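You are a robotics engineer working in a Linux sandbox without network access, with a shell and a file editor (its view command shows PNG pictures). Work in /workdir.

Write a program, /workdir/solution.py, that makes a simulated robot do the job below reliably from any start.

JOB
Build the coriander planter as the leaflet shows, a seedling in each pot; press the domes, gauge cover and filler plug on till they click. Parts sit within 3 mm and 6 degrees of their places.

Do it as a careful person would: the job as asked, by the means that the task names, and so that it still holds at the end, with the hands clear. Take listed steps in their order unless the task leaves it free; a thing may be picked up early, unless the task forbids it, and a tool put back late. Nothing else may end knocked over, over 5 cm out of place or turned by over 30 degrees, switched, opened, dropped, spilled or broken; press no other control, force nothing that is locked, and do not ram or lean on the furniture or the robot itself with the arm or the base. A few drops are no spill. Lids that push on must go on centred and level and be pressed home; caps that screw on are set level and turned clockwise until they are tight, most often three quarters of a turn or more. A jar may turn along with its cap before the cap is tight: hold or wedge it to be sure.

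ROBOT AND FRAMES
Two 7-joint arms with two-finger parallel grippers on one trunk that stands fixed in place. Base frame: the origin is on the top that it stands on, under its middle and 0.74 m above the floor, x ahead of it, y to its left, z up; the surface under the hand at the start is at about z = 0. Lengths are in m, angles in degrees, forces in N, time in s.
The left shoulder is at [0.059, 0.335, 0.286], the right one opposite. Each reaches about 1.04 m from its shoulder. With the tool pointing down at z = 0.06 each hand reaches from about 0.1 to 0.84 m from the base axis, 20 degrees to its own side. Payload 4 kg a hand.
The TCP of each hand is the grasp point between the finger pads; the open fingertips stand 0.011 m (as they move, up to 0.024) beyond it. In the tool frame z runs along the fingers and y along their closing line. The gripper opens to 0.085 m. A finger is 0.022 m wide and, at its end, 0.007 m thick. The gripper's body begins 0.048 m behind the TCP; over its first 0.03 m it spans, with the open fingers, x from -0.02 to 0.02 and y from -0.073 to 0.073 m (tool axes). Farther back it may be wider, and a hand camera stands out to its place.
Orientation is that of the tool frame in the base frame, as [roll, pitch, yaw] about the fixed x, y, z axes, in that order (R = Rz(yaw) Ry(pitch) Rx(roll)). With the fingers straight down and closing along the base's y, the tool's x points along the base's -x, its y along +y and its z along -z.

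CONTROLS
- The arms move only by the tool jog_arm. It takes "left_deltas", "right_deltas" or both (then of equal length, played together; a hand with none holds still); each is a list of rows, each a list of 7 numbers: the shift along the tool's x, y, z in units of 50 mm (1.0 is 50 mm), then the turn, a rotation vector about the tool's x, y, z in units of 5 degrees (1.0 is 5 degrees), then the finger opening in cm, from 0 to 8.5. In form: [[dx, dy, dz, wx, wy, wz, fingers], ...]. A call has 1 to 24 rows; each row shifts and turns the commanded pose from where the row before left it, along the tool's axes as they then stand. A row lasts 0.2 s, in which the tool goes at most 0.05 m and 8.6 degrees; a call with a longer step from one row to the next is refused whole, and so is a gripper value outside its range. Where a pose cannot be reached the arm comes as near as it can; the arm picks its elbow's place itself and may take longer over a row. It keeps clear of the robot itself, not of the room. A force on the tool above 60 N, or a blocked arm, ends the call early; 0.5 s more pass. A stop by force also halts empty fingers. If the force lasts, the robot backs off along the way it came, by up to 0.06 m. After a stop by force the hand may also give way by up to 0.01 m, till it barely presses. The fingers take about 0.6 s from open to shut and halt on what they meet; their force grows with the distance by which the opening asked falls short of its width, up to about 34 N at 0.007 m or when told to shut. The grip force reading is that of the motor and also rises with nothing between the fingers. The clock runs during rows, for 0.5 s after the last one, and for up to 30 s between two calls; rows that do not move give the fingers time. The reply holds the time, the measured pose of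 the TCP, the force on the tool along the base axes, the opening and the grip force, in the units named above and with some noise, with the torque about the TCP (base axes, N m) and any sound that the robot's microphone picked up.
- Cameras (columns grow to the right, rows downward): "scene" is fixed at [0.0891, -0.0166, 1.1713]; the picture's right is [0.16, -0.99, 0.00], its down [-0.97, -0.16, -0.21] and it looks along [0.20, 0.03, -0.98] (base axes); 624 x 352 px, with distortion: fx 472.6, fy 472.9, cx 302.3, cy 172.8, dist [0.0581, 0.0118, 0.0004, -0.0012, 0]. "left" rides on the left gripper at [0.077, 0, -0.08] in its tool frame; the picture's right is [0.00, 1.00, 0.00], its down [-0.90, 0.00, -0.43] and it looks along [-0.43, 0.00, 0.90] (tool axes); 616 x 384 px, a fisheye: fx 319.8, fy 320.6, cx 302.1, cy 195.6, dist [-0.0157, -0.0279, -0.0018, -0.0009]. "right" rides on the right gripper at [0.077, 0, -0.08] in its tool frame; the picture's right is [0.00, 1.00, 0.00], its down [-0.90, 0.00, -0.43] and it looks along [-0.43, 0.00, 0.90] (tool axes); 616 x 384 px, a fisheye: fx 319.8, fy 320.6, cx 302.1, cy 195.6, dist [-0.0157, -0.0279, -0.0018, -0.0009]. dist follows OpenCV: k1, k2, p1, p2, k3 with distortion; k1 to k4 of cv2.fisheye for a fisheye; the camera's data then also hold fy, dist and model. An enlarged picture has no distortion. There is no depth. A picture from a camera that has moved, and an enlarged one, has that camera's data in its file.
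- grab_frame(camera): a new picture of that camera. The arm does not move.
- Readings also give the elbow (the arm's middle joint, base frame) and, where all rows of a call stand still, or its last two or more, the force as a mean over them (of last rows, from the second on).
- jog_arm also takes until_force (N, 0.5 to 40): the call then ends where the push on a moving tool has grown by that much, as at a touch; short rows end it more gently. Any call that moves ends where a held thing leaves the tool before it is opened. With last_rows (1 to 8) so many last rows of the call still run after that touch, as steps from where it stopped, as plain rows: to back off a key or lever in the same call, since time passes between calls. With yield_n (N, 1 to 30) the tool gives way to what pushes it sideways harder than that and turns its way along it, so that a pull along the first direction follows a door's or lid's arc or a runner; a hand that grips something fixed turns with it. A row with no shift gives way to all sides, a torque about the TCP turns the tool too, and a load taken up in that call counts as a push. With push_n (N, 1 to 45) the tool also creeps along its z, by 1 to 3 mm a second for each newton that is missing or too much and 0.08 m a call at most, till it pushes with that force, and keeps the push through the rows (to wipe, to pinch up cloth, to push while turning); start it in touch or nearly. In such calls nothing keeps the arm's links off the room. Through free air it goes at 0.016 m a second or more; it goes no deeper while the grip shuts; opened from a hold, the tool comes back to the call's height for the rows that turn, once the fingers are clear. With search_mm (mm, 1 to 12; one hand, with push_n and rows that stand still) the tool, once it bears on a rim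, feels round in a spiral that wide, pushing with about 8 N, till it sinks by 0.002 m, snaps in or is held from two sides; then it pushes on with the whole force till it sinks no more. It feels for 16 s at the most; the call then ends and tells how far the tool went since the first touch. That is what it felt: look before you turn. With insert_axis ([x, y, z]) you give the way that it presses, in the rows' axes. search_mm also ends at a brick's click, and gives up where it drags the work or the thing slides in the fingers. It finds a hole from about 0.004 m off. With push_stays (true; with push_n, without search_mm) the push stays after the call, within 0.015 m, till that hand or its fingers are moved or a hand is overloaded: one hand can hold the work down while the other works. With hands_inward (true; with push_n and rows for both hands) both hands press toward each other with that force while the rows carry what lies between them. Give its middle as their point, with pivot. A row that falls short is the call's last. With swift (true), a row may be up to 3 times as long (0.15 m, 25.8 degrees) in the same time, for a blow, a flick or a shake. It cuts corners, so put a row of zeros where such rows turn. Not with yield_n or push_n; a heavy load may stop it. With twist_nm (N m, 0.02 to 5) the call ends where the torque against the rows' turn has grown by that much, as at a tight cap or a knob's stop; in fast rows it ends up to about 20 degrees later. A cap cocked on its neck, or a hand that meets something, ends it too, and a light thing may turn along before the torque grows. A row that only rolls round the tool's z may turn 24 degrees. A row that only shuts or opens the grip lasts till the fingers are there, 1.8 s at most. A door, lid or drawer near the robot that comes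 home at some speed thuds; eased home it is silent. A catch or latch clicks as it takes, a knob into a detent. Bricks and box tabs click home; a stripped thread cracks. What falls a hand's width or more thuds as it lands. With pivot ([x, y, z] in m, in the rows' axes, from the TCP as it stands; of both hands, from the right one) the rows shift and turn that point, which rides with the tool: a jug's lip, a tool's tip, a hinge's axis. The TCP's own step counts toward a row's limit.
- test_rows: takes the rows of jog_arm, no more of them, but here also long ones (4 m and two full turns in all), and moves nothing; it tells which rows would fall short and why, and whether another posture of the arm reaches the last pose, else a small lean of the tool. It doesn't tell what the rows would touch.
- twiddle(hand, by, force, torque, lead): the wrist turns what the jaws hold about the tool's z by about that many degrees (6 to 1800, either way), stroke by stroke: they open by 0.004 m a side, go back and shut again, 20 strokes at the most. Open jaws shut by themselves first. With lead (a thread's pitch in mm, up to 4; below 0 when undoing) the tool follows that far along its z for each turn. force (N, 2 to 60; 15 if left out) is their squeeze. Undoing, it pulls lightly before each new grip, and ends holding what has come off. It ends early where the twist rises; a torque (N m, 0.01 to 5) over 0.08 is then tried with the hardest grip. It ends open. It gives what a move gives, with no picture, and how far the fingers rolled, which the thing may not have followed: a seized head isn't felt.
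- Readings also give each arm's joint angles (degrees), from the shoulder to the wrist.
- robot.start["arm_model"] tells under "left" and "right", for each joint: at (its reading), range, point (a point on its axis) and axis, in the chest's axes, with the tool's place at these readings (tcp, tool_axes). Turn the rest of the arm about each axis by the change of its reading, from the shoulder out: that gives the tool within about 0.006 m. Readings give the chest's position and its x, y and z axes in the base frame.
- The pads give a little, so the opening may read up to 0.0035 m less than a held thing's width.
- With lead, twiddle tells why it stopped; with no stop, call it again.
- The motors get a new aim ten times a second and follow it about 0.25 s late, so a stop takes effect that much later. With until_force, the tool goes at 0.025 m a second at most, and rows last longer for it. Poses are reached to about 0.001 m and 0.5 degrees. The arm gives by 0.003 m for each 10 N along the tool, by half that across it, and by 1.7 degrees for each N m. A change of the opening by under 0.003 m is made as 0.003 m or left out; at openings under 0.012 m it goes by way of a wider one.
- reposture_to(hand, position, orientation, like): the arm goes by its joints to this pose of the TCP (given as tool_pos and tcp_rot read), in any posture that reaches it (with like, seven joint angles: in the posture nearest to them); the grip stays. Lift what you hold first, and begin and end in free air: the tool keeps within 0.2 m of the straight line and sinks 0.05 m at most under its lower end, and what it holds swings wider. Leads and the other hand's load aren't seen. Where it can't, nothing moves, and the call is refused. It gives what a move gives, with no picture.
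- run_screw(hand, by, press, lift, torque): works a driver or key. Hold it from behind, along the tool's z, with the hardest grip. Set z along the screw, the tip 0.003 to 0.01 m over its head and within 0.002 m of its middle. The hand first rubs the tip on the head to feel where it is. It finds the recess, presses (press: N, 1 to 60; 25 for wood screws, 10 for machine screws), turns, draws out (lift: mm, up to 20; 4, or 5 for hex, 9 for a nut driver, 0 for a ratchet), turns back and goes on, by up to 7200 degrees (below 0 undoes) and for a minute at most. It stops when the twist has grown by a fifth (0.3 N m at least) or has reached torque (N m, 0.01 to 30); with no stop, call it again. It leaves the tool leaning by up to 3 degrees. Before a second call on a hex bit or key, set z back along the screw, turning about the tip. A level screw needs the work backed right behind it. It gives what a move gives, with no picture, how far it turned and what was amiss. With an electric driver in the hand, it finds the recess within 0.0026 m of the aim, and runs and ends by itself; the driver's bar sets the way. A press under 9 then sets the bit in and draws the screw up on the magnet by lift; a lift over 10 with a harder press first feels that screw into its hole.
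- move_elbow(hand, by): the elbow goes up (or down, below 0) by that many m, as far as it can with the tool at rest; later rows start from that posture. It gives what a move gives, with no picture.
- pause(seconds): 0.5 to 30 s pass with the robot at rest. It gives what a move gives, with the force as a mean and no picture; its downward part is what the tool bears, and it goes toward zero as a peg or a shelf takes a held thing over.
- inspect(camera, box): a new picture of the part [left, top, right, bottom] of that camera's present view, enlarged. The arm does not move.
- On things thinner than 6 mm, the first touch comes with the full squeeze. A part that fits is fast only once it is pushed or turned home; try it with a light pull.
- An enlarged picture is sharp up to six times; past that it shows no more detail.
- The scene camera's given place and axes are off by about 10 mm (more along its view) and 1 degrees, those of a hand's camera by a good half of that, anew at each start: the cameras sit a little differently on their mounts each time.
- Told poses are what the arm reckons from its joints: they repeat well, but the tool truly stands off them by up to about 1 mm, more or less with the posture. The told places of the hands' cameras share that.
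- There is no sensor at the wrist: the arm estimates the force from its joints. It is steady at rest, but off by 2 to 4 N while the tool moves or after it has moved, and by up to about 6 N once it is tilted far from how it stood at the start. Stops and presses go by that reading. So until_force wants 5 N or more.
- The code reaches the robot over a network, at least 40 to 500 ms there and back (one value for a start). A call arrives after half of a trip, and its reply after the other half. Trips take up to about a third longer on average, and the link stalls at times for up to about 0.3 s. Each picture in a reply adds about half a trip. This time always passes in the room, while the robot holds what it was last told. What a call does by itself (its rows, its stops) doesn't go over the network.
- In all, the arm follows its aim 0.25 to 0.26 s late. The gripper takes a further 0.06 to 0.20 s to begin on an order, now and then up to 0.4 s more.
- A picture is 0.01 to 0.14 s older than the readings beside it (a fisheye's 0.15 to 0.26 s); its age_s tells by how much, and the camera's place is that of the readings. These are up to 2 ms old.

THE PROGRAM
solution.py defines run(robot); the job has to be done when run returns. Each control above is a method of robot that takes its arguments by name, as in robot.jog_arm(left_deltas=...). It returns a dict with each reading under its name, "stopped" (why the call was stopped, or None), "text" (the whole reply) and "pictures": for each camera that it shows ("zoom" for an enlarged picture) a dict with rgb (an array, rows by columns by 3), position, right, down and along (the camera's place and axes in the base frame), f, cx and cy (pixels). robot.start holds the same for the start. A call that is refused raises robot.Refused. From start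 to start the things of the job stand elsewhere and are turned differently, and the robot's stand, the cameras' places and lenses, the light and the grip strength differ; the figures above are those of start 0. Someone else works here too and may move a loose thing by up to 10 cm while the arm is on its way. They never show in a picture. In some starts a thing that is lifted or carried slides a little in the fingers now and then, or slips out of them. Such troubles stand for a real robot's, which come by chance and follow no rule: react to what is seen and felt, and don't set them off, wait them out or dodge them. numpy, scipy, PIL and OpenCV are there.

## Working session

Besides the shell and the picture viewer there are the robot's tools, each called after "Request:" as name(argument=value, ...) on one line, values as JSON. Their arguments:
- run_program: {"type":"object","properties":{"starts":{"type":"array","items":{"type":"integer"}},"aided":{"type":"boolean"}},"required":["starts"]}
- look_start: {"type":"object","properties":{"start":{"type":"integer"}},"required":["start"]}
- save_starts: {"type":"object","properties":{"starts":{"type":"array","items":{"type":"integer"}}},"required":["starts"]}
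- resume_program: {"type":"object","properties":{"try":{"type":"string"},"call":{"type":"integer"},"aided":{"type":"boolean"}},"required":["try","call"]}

Start 0 reads:
time_s: 0.0
left_tool_pos: [0.4264, 0.1719, 0.3056]
left_tcp_rot: [180.0, 0.1, 180.0]
left_contact_force: [0.0, 0.0, 0.0]
left_torque: [0.0, 0.0, 0.0]
left_finger_gap: 0.0852
left_gripper_force: 0.1
left_joint angles: [-6.4, 17.1, -39.5, 90.8, 11.1, 76.1, 145.6]
left_elbow: [0.178, 0.35, 0.689]
right_tool_pos: [0.4225, -0.1821, 0.3095]
right_tcp_rot: [179.9, 0.1, 180.0]
right_contact_force: [0.0, 0.0, 0.0]
right_torque: [0.0, 0.0, 0.0]
right_finger_gap: 0.0852
right_gripper_force: 0.0
right_joint angles: [-13.2, 17.2, -46.7, 91.5, 12.7, 76.7, 144.8]
right_elbow: [0.175, -0.3649, 0.6889]
chest position: [-0.0001, 0.0, 0.2858]
chest axes: [[1.0, 0.0004, 0.0], [-0.0004, 1.0, 0.0], [0.0, 0.0, 1.0]]
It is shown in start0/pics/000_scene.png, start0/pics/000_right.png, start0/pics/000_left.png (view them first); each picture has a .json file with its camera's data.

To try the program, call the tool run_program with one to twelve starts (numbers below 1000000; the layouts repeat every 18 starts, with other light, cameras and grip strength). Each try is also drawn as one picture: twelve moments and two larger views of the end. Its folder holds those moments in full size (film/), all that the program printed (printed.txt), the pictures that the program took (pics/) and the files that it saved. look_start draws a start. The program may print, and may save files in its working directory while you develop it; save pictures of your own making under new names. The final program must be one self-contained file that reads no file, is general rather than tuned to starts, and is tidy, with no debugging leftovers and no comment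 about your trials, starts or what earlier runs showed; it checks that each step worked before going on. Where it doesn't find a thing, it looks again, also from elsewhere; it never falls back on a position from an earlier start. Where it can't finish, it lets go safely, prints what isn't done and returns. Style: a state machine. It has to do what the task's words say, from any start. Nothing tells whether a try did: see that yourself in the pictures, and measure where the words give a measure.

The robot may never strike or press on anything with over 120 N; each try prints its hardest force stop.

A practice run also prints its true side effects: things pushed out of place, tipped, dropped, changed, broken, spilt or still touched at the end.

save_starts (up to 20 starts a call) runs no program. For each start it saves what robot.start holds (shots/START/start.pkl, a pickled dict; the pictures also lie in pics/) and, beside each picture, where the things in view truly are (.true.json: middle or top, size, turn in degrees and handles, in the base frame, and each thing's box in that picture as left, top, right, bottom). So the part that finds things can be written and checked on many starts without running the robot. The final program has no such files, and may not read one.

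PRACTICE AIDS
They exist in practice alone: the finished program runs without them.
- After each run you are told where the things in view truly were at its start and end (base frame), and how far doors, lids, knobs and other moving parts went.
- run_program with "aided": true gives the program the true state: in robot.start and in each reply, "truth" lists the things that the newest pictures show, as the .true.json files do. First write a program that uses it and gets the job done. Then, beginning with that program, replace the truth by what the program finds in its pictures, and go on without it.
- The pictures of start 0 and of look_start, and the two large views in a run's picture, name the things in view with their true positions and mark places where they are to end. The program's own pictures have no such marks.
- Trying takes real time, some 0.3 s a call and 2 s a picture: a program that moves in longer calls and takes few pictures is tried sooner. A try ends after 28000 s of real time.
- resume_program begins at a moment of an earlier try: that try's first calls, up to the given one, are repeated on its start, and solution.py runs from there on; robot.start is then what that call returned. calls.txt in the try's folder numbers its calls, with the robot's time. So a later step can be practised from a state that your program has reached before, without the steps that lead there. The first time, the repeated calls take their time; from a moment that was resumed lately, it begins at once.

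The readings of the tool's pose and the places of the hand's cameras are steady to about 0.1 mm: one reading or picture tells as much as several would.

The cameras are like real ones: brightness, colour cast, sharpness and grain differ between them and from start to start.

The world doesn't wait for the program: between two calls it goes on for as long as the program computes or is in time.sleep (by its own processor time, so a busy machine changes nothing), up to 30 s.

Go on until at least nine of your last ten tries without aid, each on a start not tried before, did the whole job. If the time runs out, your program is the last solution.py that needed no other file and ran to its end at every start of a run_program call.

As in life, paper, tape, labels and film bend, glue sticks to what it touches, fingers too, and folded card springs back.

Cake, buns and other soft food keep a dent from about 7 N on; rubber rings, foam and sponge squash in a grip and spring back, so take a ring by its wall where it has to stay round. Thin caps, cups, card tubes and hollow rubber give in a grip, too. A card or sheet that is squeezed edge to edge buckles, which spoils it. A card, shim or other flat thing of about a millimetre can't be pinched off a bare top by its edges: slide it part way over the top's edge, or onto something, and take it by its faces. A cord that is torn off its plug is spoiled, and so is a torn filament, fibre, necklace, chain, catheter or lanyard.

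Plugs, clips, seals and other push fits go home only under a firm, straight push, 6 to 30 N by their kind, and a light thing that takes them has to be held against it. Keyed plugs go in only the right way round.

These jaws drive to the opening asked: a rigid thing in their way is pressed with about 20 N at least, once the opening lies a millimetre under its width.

```bash
cd /workdir; ls -laR . | head -50; cat start0/pics/*.json; nproc; free -g; python3 -c "import cv2, scipy, numpy; print(cv2.__version__, scipy.__version__, numpy.__version__)"
```

```text
.:
total 16
drwxr-xr-x  4 agent agent 4096 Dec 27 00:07 .
drwxr-xr-x 22 root  root  4096 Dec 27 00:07 ..
drwxr-xr-x  2 agent agent 4096 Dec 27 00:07 pics
drwxr-xr-x  3 agent agent 4096 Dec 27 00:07 start0

./pics:
total 8
drwxr-xr-x 2 agent agent 4096 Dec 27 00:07 .
drwxr-xr-x 4 agent agent 4096 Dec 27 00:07 ..

./start0:
total 12
drwxr-xr-x 3 agent agent 4096 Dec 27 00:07 .
drwxr-xr-x 4 agent agent 4096 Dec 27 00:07 ..
drwxr-xr-x 2 agent agent 4096 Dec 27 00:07 pics

./start0/pics:
total 1016
drwxr-xr-x 2 agent agent   4096 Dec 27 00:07 .
drwxr-xr-x 3 agent agent   4096 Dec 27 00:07 ..
-rw-r--r-- 1 agent agent    273 Jan  1  1970 000_left.json
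-rw-r--r-- 1 agent agent 326122 Jan  1  1970 000_left.png
-rw-r--r-- 1 agent agent    274 Jan  1  1970 000_right.json
-rw-r--r-- 1 agent agent 337430 Jan  1  1970 000_right.png
-rw-r--r-- 1 agent agent    277 Jan  1  1970 000_scene.json
-rw-r--r-- 1 agent agent 352186 Jan  1  1970 000_scene.png
{"position": [0.3497, 0.1719, 0.3851], "right": [0.0005, 1.0, -0.0], "down": [0.9023, -0.0005, 0.4311], "along": [0.4311, -0.0002, -0.9023], "f": 319.8, "cx": 302.1, "cy": 195.6, "fy": 320.6, "dist": [-0.0157, -0.0279, -0.0018, -0.0009], "model": "fisheye", "age_s": 0.225}{"position": [0.3449, -0.1825, 0.3891], "right": [-0.0001, 1.0, 0.0014], "down": [0.9019, -0.0005, 0.432], "along": [0.432, 0.0013, -0.9019], "f": 319.8, "cx": 302.1, "cy": 195.6, "fy": 320.6, "dist": [-0.0157, -0.0279, -0.0018, -0.0009], "model": "fisheye", "age_s": 0.201}{"position": [0.0891, -0.0166, 1.1713], "right": [0.1622, -0.9868, 0.0], "down": [-0.9655, -0.1587, -0.2063], "along": [0.2035, 0.0335, -0.9785], "f": 472.6, "cx": 302.3, "cy": 172.8, "fy": 472.9, "dist": [0.0581, 0.0118, 0.0004, -0.0012, 0], "model": "radial", "age_s": 0.082}2
               total        used        free      shared  buff/cache   available
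Mem:               3           0           3           0           0           3
Swap:              0           0           0
4.12.0 1.16.1 2.3.5
```

View /workdir/start0/pics/000_scene.png

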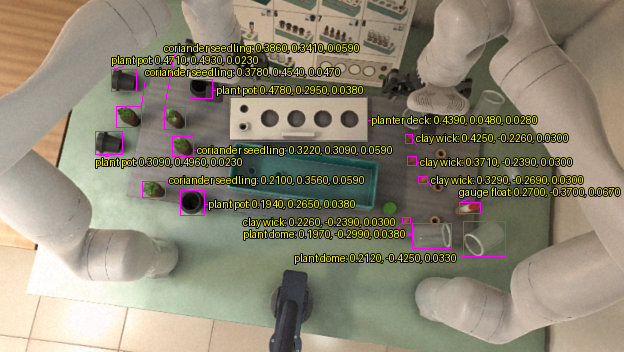

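View /workdir/start0/pics/000_right.png

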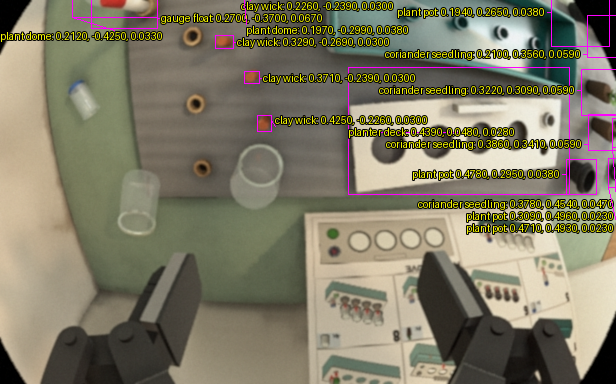

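View /workdir/start0/pics/000_left.png

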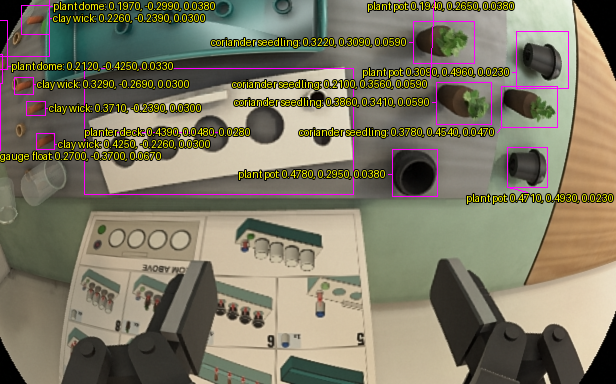

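Request:
save_starts(starts=[0,1,2,3,4,5,6,7,8,9,10,11,12,13,14,15,16,17])

```text
shots/0: start.pkl, pics/000_scene.true.json, pics/000_right.true.json, pics/000_left.true.json
shots/1: start.pkl, pics/000_scene.true.json, pics/000_right.true.json, pics/000_left.true.json
shots/2: start.pkl, pics/000_scene.true.json, pics/000_right.true.json, pics/000_left.true.json
shots/3: start.pkl, pics/000_scene.true.json, pics/000_right.true.json, pics/000_left.true.json
shots/4: start.pkl, pics/000_scene.true.json, pics/000_right.true.json, pics/000_left.true.json
shots/5: start.pkl, pics/000_scene.true.json, pics/000_right.true.json, pics/000_left.true.json
shots/6: start.pkl, pics/000_scene.true.json, pics/000_right.true.json, pics/000_left.true.json
shots/7: start.pkl, pics/000_scene.true.json, pics/000_right.true.json, pics/000_left.true.json
shots/8: start.pkl, pics/000_scene.true.json, pics/000_right.true.json, pics/000_left.true.json
shots/9: start.pkl, pics/000_scene.true.json, pics/000_right.true.json, pics/000_left.true.json
shots/10: start.pkl, pics/000_scene.true.json, pics/000_right.true.json, pics/000_left.true.json
shots/11: start.pkl, pics/000_scene.true.json, pics/000_right.true.json, pics/000_left.true.json
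shots/12: start.pkl, pics/000_scene.true.json, pics/000_right.true.json, pics/000_left.true.json
shots/13: start.pkl, pics/000_scene.true.json, pics/000_right.true.json, pics/000_left.true.json
shots/14: start.pkl, pics/000_scene.true.json, pics/000_right.true.json, pics/000_left.true.json
shots/15: start.pkl, pics/000_scene.true.json, pics/000_right.true.json, pics/000_left.true.json
shots/16: start.pkl, pics/000_scene.true.json, pics/000_right.true.json, pics/000_left.true.json
shots/17: start.pkl, pics/000_scene.true.json, pics/000_right.true.json, pics/000_left.true.json
```

Request:
look_start(start=1)

```text
time_s: 0.0
left_tool_pos: [0.4907, 0.3162, 0.347]
left_tcp_rot: [-179.9, 0.2, -179.9]
left_contact_force: [0.0, 0.0, 0.0]
left_torque: [0.0, 0.0, 0.0]
left_finger_gap: 0.0851
left_gripper_force: 0.0
left_joint angles: [-40.3, 32.5, -74.4, 78.3, 31.2, 91.5, 149.6]
left_elbow: [0.222, 0.4812, 0.644]
right_tool_pos: [0.4419, -0.128, 0.2887]
right_tcp_rot: [180.0, 0.0, -180.0]
right_contact_force: [0.0, 0.0, 0.0]
right_torque: [0.0, 0.0, 0.0]
right_finger_gap: 0.0851
right_gripper_force: 0.1
right_joint angles: [0.4, 22.6, -39.7, 87.3, 14.7, 75.4, 138.3]
right_elbow: [0.218, -0.3358, 0.6759]
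chest position: [0.0001, 0.0, 0.2857]
chest axes: [[1.0, 0.0004, 0.0], [-0.0004, 1.0, 0.0], [0.0, 0.0, 1.0]]
pictures: runs/002_start1/pics/000_scene.png, runs/002_start1/pics/000_right.png, runs/002_start1/pics/000_left.png
```

```bash
cd /workdir; ls -R shots/0 runs; cat shots/0/pics/*.true.json; python3 -c "
import pickle
d=pickle.load(open('shots/0/start.pkl','rb'))
for k,v in d.items():
    if k=='pictures':
        for c,p in v.items(): print(c,{a:(b.shape if hasattr(b,'shape') and a=='rgb' else b) for a,b in p.items()})
    else: print(k,repr(v))
"
```

```text
runs:
002_start1

runs/002_start1:
pics

runs/002_start1/pics:
000_left.json
000_left.png
000_right.json
000_right.png
000_scene.json
000_scene.png

shots/0:
pics
start.pkl

shots/0/pics:
000_left.json
000_left.png
000_left.true.json
000_right.json
000_right.png
000_right.true.json
000_scene.json
000_scene.png
000_scene.true.json
{"time_s": 0.0, "things": [{"name": "planter deck", "centre": [0.439, 0.048, 0.028], "size": [0.34, 0.11, 0.032], "yaw": 98.0, "tilt": 0, "foot_top_z": [0.012, 0.044], "box": [84, 68, 353, 194]}, {"name": "clay wick", "centre": [0.226, -0.239, 0.03], "size": [0.012, 0.012, 0.036], "yaw": 12.0, "tilt": 0, "foot_top_z": [0.012, 0.048], "box": [21, 5, 49, 34]}, {"name": "plant pot", "centre": [0.194, 0.265, 0.038], "size": [0.056, 0.053, 0.051], "yaw": -1.0, "tilt": 0, "foot_top_z": [0.012, 0.063], "box": [367, -91, 431, -38]}, {"name": "coriander seedling", "centre": [0.378, 0.454, 0.047], "size": [0.036, 0.036, 0.093], "yaw": -69.0, "tilt": 0, "foot_top_z": [0.0, 0.093], "box": [501, 86, 557, 127]}, {"name": "clay wick", "centre": [0.329, -0.269, 0.03], "size": [0.012, 0.012, 0.036], "yaw": 135.0, "tilt": 0, "foot_top_z": [0.012, 0.048], "box": [14, 77, 33, 94]}, {"name": "plant pot",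 "centre": [0.309, 0.496, 0.023], "size": [0.056, 0.053, 0.051], "yaw": 143.0, "tilt": 77, "foot_top_z": [-0.016, 0.063], "box": [516, 31, 568, 88]}, {"name": "coriander seedling", "centre": [0.322, 0.309, 0.059], "size": [0.036, 0.036, 0.093], "yaw": -42.0, "tilt": 0, "foot_top_z": [0.012, 0.105], "box": [413, 21, 474, 63]}, {"name": "clay wick", "centre": [0.371, -0.239, 0.03], "size": [0.012, 0.012, 0.036], "yaw": -15.0, "tilt": 0, "foot_top_z": [0.012, 0.048], "box": [26, 101, 45, 115]}, {"name": "plant pot", "centre": [0.478, 0.295, 0.038], "size": [0.056, 0.053, 0.051], "yaw": -30.0, "tilt": 0, "foot_top_z": [0.012, 0.063], "box": [392, 149, 437, 196]}, {"name": "coriander seedling", "centre": [0.21, 0.356, 0.059], "size": [0.036, 0.036, 0.093], "yaw": -150.0, "tilt": 0, "foot_top_z": [0.012, 0.105], "box": [434, -71, 517, -4]}, {"name": "clay wick", "centre": [0.425, -0.226, 0.03], "size": [0.012, 0.012, 0.036], "yaw": 179.0, "tilt": 0, "foot_top_z": [0.012, 0.048], "box": [36, 133, 54, 149]}, {"name": "plant pot", "centre": [0.471, 0.493, 0.023], "size": [0.056, 0.053, 0.051], "yaw": -179.0, "tilt": 77, "foot_top_z": [-0.008, 0.055], "box": [507, 147, 547, 187]}, {"name": "coriander seedling", "centre": [0.386, 0.341, 0.059], "size": [0.036, 0.036, 0.093], "yaw": 99.0, "tilt": 0, "foot_top_z": [0.012, 0.105], "box": [436, 82, 491, 124]}, {"name": "gauge float", "centre": [0.27, -0.37, 0.067], "size": [0.015, 0.015, 0.11], "yaw": -90.0, "tilt": 0, "foot_top_z": [0.012, 0.122], "box": [-20, 54, 2, 83]}, {"name": "plant dome", "centre": [0.212, -0.425, 0.033], "size": [0.056, 0.053, 0.077], "yaw": 35.0, "tilt": 104, "foot_top_z": [-0.006, 0.073], "box": [-16, 20, 7, 69]}, {"name": "plant dome", "centre": [0.197, -0.299, 0.038], "size": [0.056, 0.053, 0.077], "yaw":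 -167.0, "tilt": 90, "foot_top_z": [0.011, 0.065], "box": [-12, -23, 49, 56]}]}{"time_s": 0.0, "things": [{"name": "planter deck", "centre": [0.439, 0.048, 0.028], "size": [0.34, 0.11, 0.032], "yaw": 98.0, "tilt": 0, "foot_top_z": [0.012, 0.044], "box": [348, 67, 569, 194]}, {"name": "clay wick", "centre": [0.226, -0.239, 0.03], "size": [0.012, 0.012, 0.036], "yaw": 12.0, "tilt": 0, "foot_top_z": [0.012, 0.048], "box": [241, -53, 260, -34]}, {"name": "plant pot", "centre": [0.194, 0.265, 0.038], "size": [0.056, 0.053, 0.051], "yaw": -1.0, "tilt": 0, "foot_top_z": [0.012, 0.063], "box": [551, -25, 609, 46]}, {"name": "coriander seedling", "centre": [0.378, 0.454, 0.047], "size": [0.036, 0.036, 0.093], "yaw": -69.0, "tilt": 0, "foot_top_z": [0.0, 0.093], "box": [612, 118, 636, 147]}, {"name": "clay wick", "centre": [0.329, -0.269, 0.03], "size": [0.012, 0.012, 0.036], "yaw": 135.0, "tilt": 0, "foot_top_z": [0.012, 0.048], "box": [215, 35, 233, 48]}, {"name": "plant pot", "centre": [0.309, 0.496, 0.023], "size": [0.056, 0.053, 0.051], "yaw": 143.0, "tilt": 77, "foot_top_z": [-0.016, 0.063], "box": [616, 84, 632, 117]}, {"name": "coriander seedling", "centre": [0.322, 0.309, 0.059], "size": [0.036, 0.036, 0.093], "yaw": -42.0, "tilt": 0, "foot_top_z": [0.012, 0.105], "box": [581, 69, 627, 115]}, {"name": "clay wick", "centre": [0.371, -0.239, 0.03], "size": [0.012, 0.012, 0.036], "yaw": -15.0, "tilt": 0, "foot_top_z": [0.012, 0.048], "box": [244, 71, 259, 83]}, {"name": "plant pot", "centre": [0.478, 0.295, 0.038], "size": [0.056, 0.053, 0.051], "yaw": -30.0, "tilt": 0, "foot_top_z": [0.012, 0.063], "box": [566, 159, 596, 194]}, {"name": "coriander seedling", "centre": [0.21, 0.356, 0.059], "size": [0.036, 0.036, 0.093], "yaw": -150.0, "tilt": 0, "foot_top_z": [0.012, 0.105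], "box": [587, 15, 616, 57]}, {"name": "clay wick", "centre": [0.425, -0.226, 0.03], "size": [0.012, 0.012, 0.036], "yaw": 179.0, "tilt": 0, "foot_top_z": [0.012, 0.048], "box": [257, 115, 271, 131]}, {"name": "plant pot", "centre": [0.471, 0.493, 0.023], "size": [0.056, 0.053, 0.051], "yaw": -179.0, "tilt": 77, "foot_top_z": [-0.008, 0.055], "box": [608, 158, 629, 187]}, {"name": "coriander seedling", "centre": [0.386, 0.341, 0.059], "size": [0.036, 0.036, 0.093], "yaw": 99.0, "tilt": 0, "foot_top_z": [0.012, 0.105], "box": [588, 114, 627, 150]}, {"name": "gauge float", "centre": [0.27, -0.37, 0.067], "size": [0.015, 0.015, 0.11], "yaw": -90.0, "tilt": 0, "foot_top_z": [0.012, 0.122], "box": [91, -22, 157, 28]}, {"name": "plant dome", "centre": [0.212, -0.425, 0.033], "size": [0.056, 0.053, 0.077], "yaw": 35.0, "tilt": 104, "foot_top_z": [-0.006, 0.073], "box": [72, -70, 157, 17]}, {"name": "plant dome", "centre": [0.197, -0.299, 0.038], "size": [0.056, 0.053, 0.077], "yaw": -167.0, "tilt": 90, "foot_top_z": [0.011, 0.065], "box": [144, -88, 242, -21]}]}{"time_s": 0.0, "things": [{"name": "planter deck", "centre": [0.439, 0.048, 0.028], "size": [0.34, 0.11, 0.032], "yaw": 98.0, "tilt": 0, "foot_top_z": [0.012, 0.044], "box": [229, 97, 367, 141]}, {"name": "clay wick", "centre": [0.226, -0.239, 0.03], "size": [0.012, 0.012, 0.036], "yaw": 12.0, "tilt": 0, "foot_top_z": [0.012, 0.048], "box": [402, 217, 410, 223]}, {"name": "plant pot", "centre": [0.194, 0.265, 0.038], "size": [0.056, 0.053, 0.051], "yaw": -1.0, "tilt": 0, "foot_top_z": [0.012, 0.063], "box": [180, 190, 204, 215]}, {"name": "coriander seedling", "centre": [0.378, 0.454, 0.047], "size": [0.036, 0.036, 0.093], "yaw": -69.0, "tilt": 0, "foot_top_z": [0.0, 0.093], "box": [116, 106, 141, 127]}, {"name": "clay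 wick", "centre": [0.329, -0.269, 0.03], "size": [0.012, 0.012, 0.036], "yaw": 135.0, "tilt": 0, "foot_top_z": [0.012, 0.048], "box": [418, 176, 427, 183]}, {"name": "plant pot", "centre": [0.309, 0.496, 0.023], "size": [0.056, 0.053, 0.051], "yaw": 143.0, "tilt": 77, "foot_top_z": [-0.016, 0.063], "box": [95, 131, 122, 154]}, {"name": "coriander seedling", "centre": [0.322, 0.309, 0.059], "size": [0.036, 0.036, 0.093], "yaw": -42.0, "tilt": 0, "foot_top_z": [0.012, 0.105], "box": [172, 136, 193, 156]}, {"name": "clay wick", "centre": [0.371, -0.239, 0.03], "size": [0.012, 0.012, 0.036], "yaw": -15.0, "tilt": 0, "foot_top_z": [0.012, 0.048], "box": [407, 156, 416, 165]}, {"name": "plant pot", "centre": [0.478, 0.295, 0.038], "size": [0.056, 0.053, 0.051], "yaw": -30.0, "tilt": 0, "foot_top_z": [0.012, 0.063], "box": [189, 79, 212, 98]}, {"name": "coriander seedling", "centre": [0.21, 0.356, 0.059], "size": [0.036, 0.036, 0.093], "yaw": -150.0, "tilt": 0, "foot_top_z": [0.012, 0.105], "box": [142, 181, 165, 197]}, {"name": "clay wick", "centre": [0.425, -0.226, 0.03], "size": [0.012, 0.012, 0.036], "yaw": 179.0, "tilt": 0, "foot_top_z": [0.012, 0.048], "box": [405, 134, 412, 143]}, {"name": "plant pot", "centre": [0.471, 0.493, 0.023], "size": [0.056, 0.053, 0.051], "yaw": -179.0, "tilt": 77, "foot_top_z": [-0.008, 0.055], "box": [111, 69, 136, 91]}, {"name": "coriander seedling", "centre": [0.386, 0.341, 0.059], "size": [0.036, 0.036, 0.093], "yaw": 99.0, "tilt": 0, "foot_top_z": [0.012, 0.105], "box": [164, 107, 185, 129]}, {"name": "gauge float", "centre": [0.27, -0.37, 0.067], "size": [0.015, 0.015, 0.11], "yaw": -90.0, "tilt": 0, "foot_top_z": [0.012, 0.122], "box": [459, 202, 480, 213]}, {"name": "plant dome", "centre": [0.212, -0.425, 0.033], "size": [0.056, 0.053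, 0.077], "yaw": 35.0, "tilt": 104, "foot_top_z": [-0.006, 0.073], "box": [463, 221, 505, 256]}, {"name": "plant dome", "centre": [0.197, -0.299, 0.038], "size": [0.056, 0.053, 0.077], "yaw": -167.0, "tilt": 90, "foot_top_z": [0.011, 0.065], "box": [412, 223, 451, 248]}]}stopped None
text 'time_s: 0.0\nleft_tool_pos: [0.4264, 0.1719, 0.3056]\nleft_tcp_rot: [180.0, 0.1, 180.0]\nleft_contact_force: [0.0, 0.0, 0.0]\nleft_torque: [0.0, 0.0, 0.0]\nleft_finger_gap: 0.0852\nleft_gripper_force: 0.1\nleft_joint angles: [-6.4, 17.1, -39.5, 90.8, 11.1, 76.1, 145.6]\nleft_elbow: [0.178, 0.35, 0.689]\nright_tool_pos: [0.4225, -0.1821, 0.3095]\nright_tcp_rot: [179.9, 0.1, 180.0]\nright_contact_force: [0.0, 0.0, 0.0]\nright_torque: [0.0, 0.0, 0.0]\nright_finger_gap: 0.0852\nright_gripper_force: 0.0\nright_joint angles: [-13.2, 17.2, -46.7, 91.5, 12.7, 76.7, 144.8]\nright_elbow: [0.175, -0.3649, 0.6889]\nchest position: [-0.0001, 0.0, 0.2858]\nchest axes: [[1.0, 0.0004, 0.0], [-0.0004, 1.0, 0.0], [0.0, 0.0, 1.0]]'
time_s 0.0
left_tool_pos [0.4264, 0.1719, 0.3056]
left_tcp_rot [180.0, 0.1, 180.0]
left_contact_force [0.0, 0.0, 0.0]
left_torque [0.0, 0.0, 0.0]
left_finger_gap 0.0852
left_gripper_force 0.1
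left_joint angles [-6.4, 17.1, -39.5, 90.8, 11.1, 76.1, 145.6]
left_elbow [0.178, 0.35, 0.689]
right_tool_pos [0.4225, -0.1821, 0.3095]
right_tcp_rot [179.9, 0.1, 180.0]
right_contact_force [0.0, 0.0, 0.0]
right_torque [0.0, 0.0, 0.0]
right_finger_gap 0.0852
right_gripper_force 0.0
right_joint angles [-13.2, 17.2, -46.7, 91.5, 12.7, 76.7, 144.8]
right_elbow [0.175, -0.3649, 0.6889]
chest position [-0.0001, 0.0, 0.2858]
chest axes [[1.0, 0.0004, 0.0], [-0.0004, 1.0, 0.0], [0.0, 0.0, 1.0]]
scene {'position': array([ 0.0891, -0.0166,  1.1713]), 'right': array([ 0.1622, -0.9868,  0.    ]), 'down': array([-0.9655, -0.1587, -0.2063]), 'along': array([ 0.2035,  0.0335, -0.9785]), 'f': 472.6, 'cx': 302.3, 'cy': 172.8, 'fy': 472.9, 'dist': array([ 0.0581,  0.0118,  0.0004, -0.0012,  0.    ]), 'model': 'radial', 'age_s': 0.082, 'rgb': (352, 624, 3)}
right {'position': array([ 0.3449, -0.1825,  0.3891]), 'right': array([-1.0e-04,  1.0e+00,  1.4e-03]), 'down': array([ 9.019e-01, -5.000e-04,  4.320e-01]), 'along': array([ 0.432 ,  0.0013, -0.9019]), 'f': 319.8, 'cx': 302.1, 'cy': 195.6, 'fy': 320.6, 'dist': array([-0.0157, -0.0279, -0.0018, -0.0009]), 'model': 'fisheye', 'age_s': 0.201, 'rgb': (384, 616, 3)}
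left {'position': array([0.3497, 0.1719, 0.3851]), 'right': array([ 5.e-04,  1.e+00, -0.e+00]), 'down': array([ 9.023e-01, -5.000e-04,  4.311e-01]), 'along': array([ 4.311e-01, -2.000e-04, -9.023e-01]), 'f': 319.8, 'cx': 302.1, 'cy': 195.6, 'fy': 320.6, 'dist': array([-0.0157, -0.0279, -0.0018, -0.0009]), 'model': 'fisheye', 'age_s': 0.225, 'rgb': (384, 616, 3)}
arm_model {'left': {'at': [-6.39, 17.07, -39.46, 90.77, 11.12, 76.11, 145.56], 'range': [[-175.0, 175.0], [-126.0, 126.0], [-175.0, 175.0], [2.0, 145.0], [-175.0, 175.0], [-117.0, 117.0], [-175.0, 175.0]], 'point': [[0.06, 0.33, -0.1283], [0.0594, 0.3353, 0.0], [0.1201, 0.3485, 0.2012], [0.1781, 0.3501, 0.4035], [0.3416, 0.2302, 0.3547], [0.4263, 0.1718, 0.3294], [0.4263, 0.1717, 0.1619]], 'axis': [[0.0, 0.0, -1.0], [-0.1112, 0.9938, 0.0], [0.2917, 0.0326, 0.956], [0.5179, 0.8349, -0.1865], [0.8002, -0.5499, -0.2394], [0.5665, 0.8241, 0.0008], [0.001, 0.0003, -1.0]], 'slides': [False, False, False, False, False, False, False], 'tcp': [0.4265, 0.1717, 0.0199], 'tool_axes': [[-1.0, 0.0011, -0.001], [0.0011, 1.0, 0.0003], [0.001, 0.0003, -1.0]]}, 'right': {'at': [-13.21, 17.18, -46.73, 91.49, 12.75, 76.72, 144.82], 'range': [[-175.0, 175.0], [-126.0, 126.0], [-175.0, 175.0], [2.0, 145.0], [-175.0, 175.0], [-117.0, 117.0], [-175.0, 175.0]], 'point': [[0.06, -0.33, -0.1283], [0.0588, -0.3352, 0.0], [0.1178, -0.3556, 0.201], [0.175, -0.3646, 0.4034], [0.3376, -0.2424, 0.3574], [0.4218, -0.1829, 0.3334], [0.4221, -0.1825, 0.1659]], 'axis': [[0.0, 0.0, 1.0], [0.2286, 0.9735, 0.0], [-0.2875, 0.0675, -0.9554], [-0.5206, 0.8263, 0.215], [-0.7962, -0.5607, 0.2271], [-0.5758, 0.8176, 0.0001], [-0.0021, -0.0016, 1.0]], 'slides': [False, False, False, False, False, False, False], 'tcp': [0.4224, -0.1822, 0.0239], 'tool_axes': [[-1.0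, 0.0005, -0.0021], [0.0005, 1.0, 0.0016], [0.0021, 0.0016, -1.0]]}}
```

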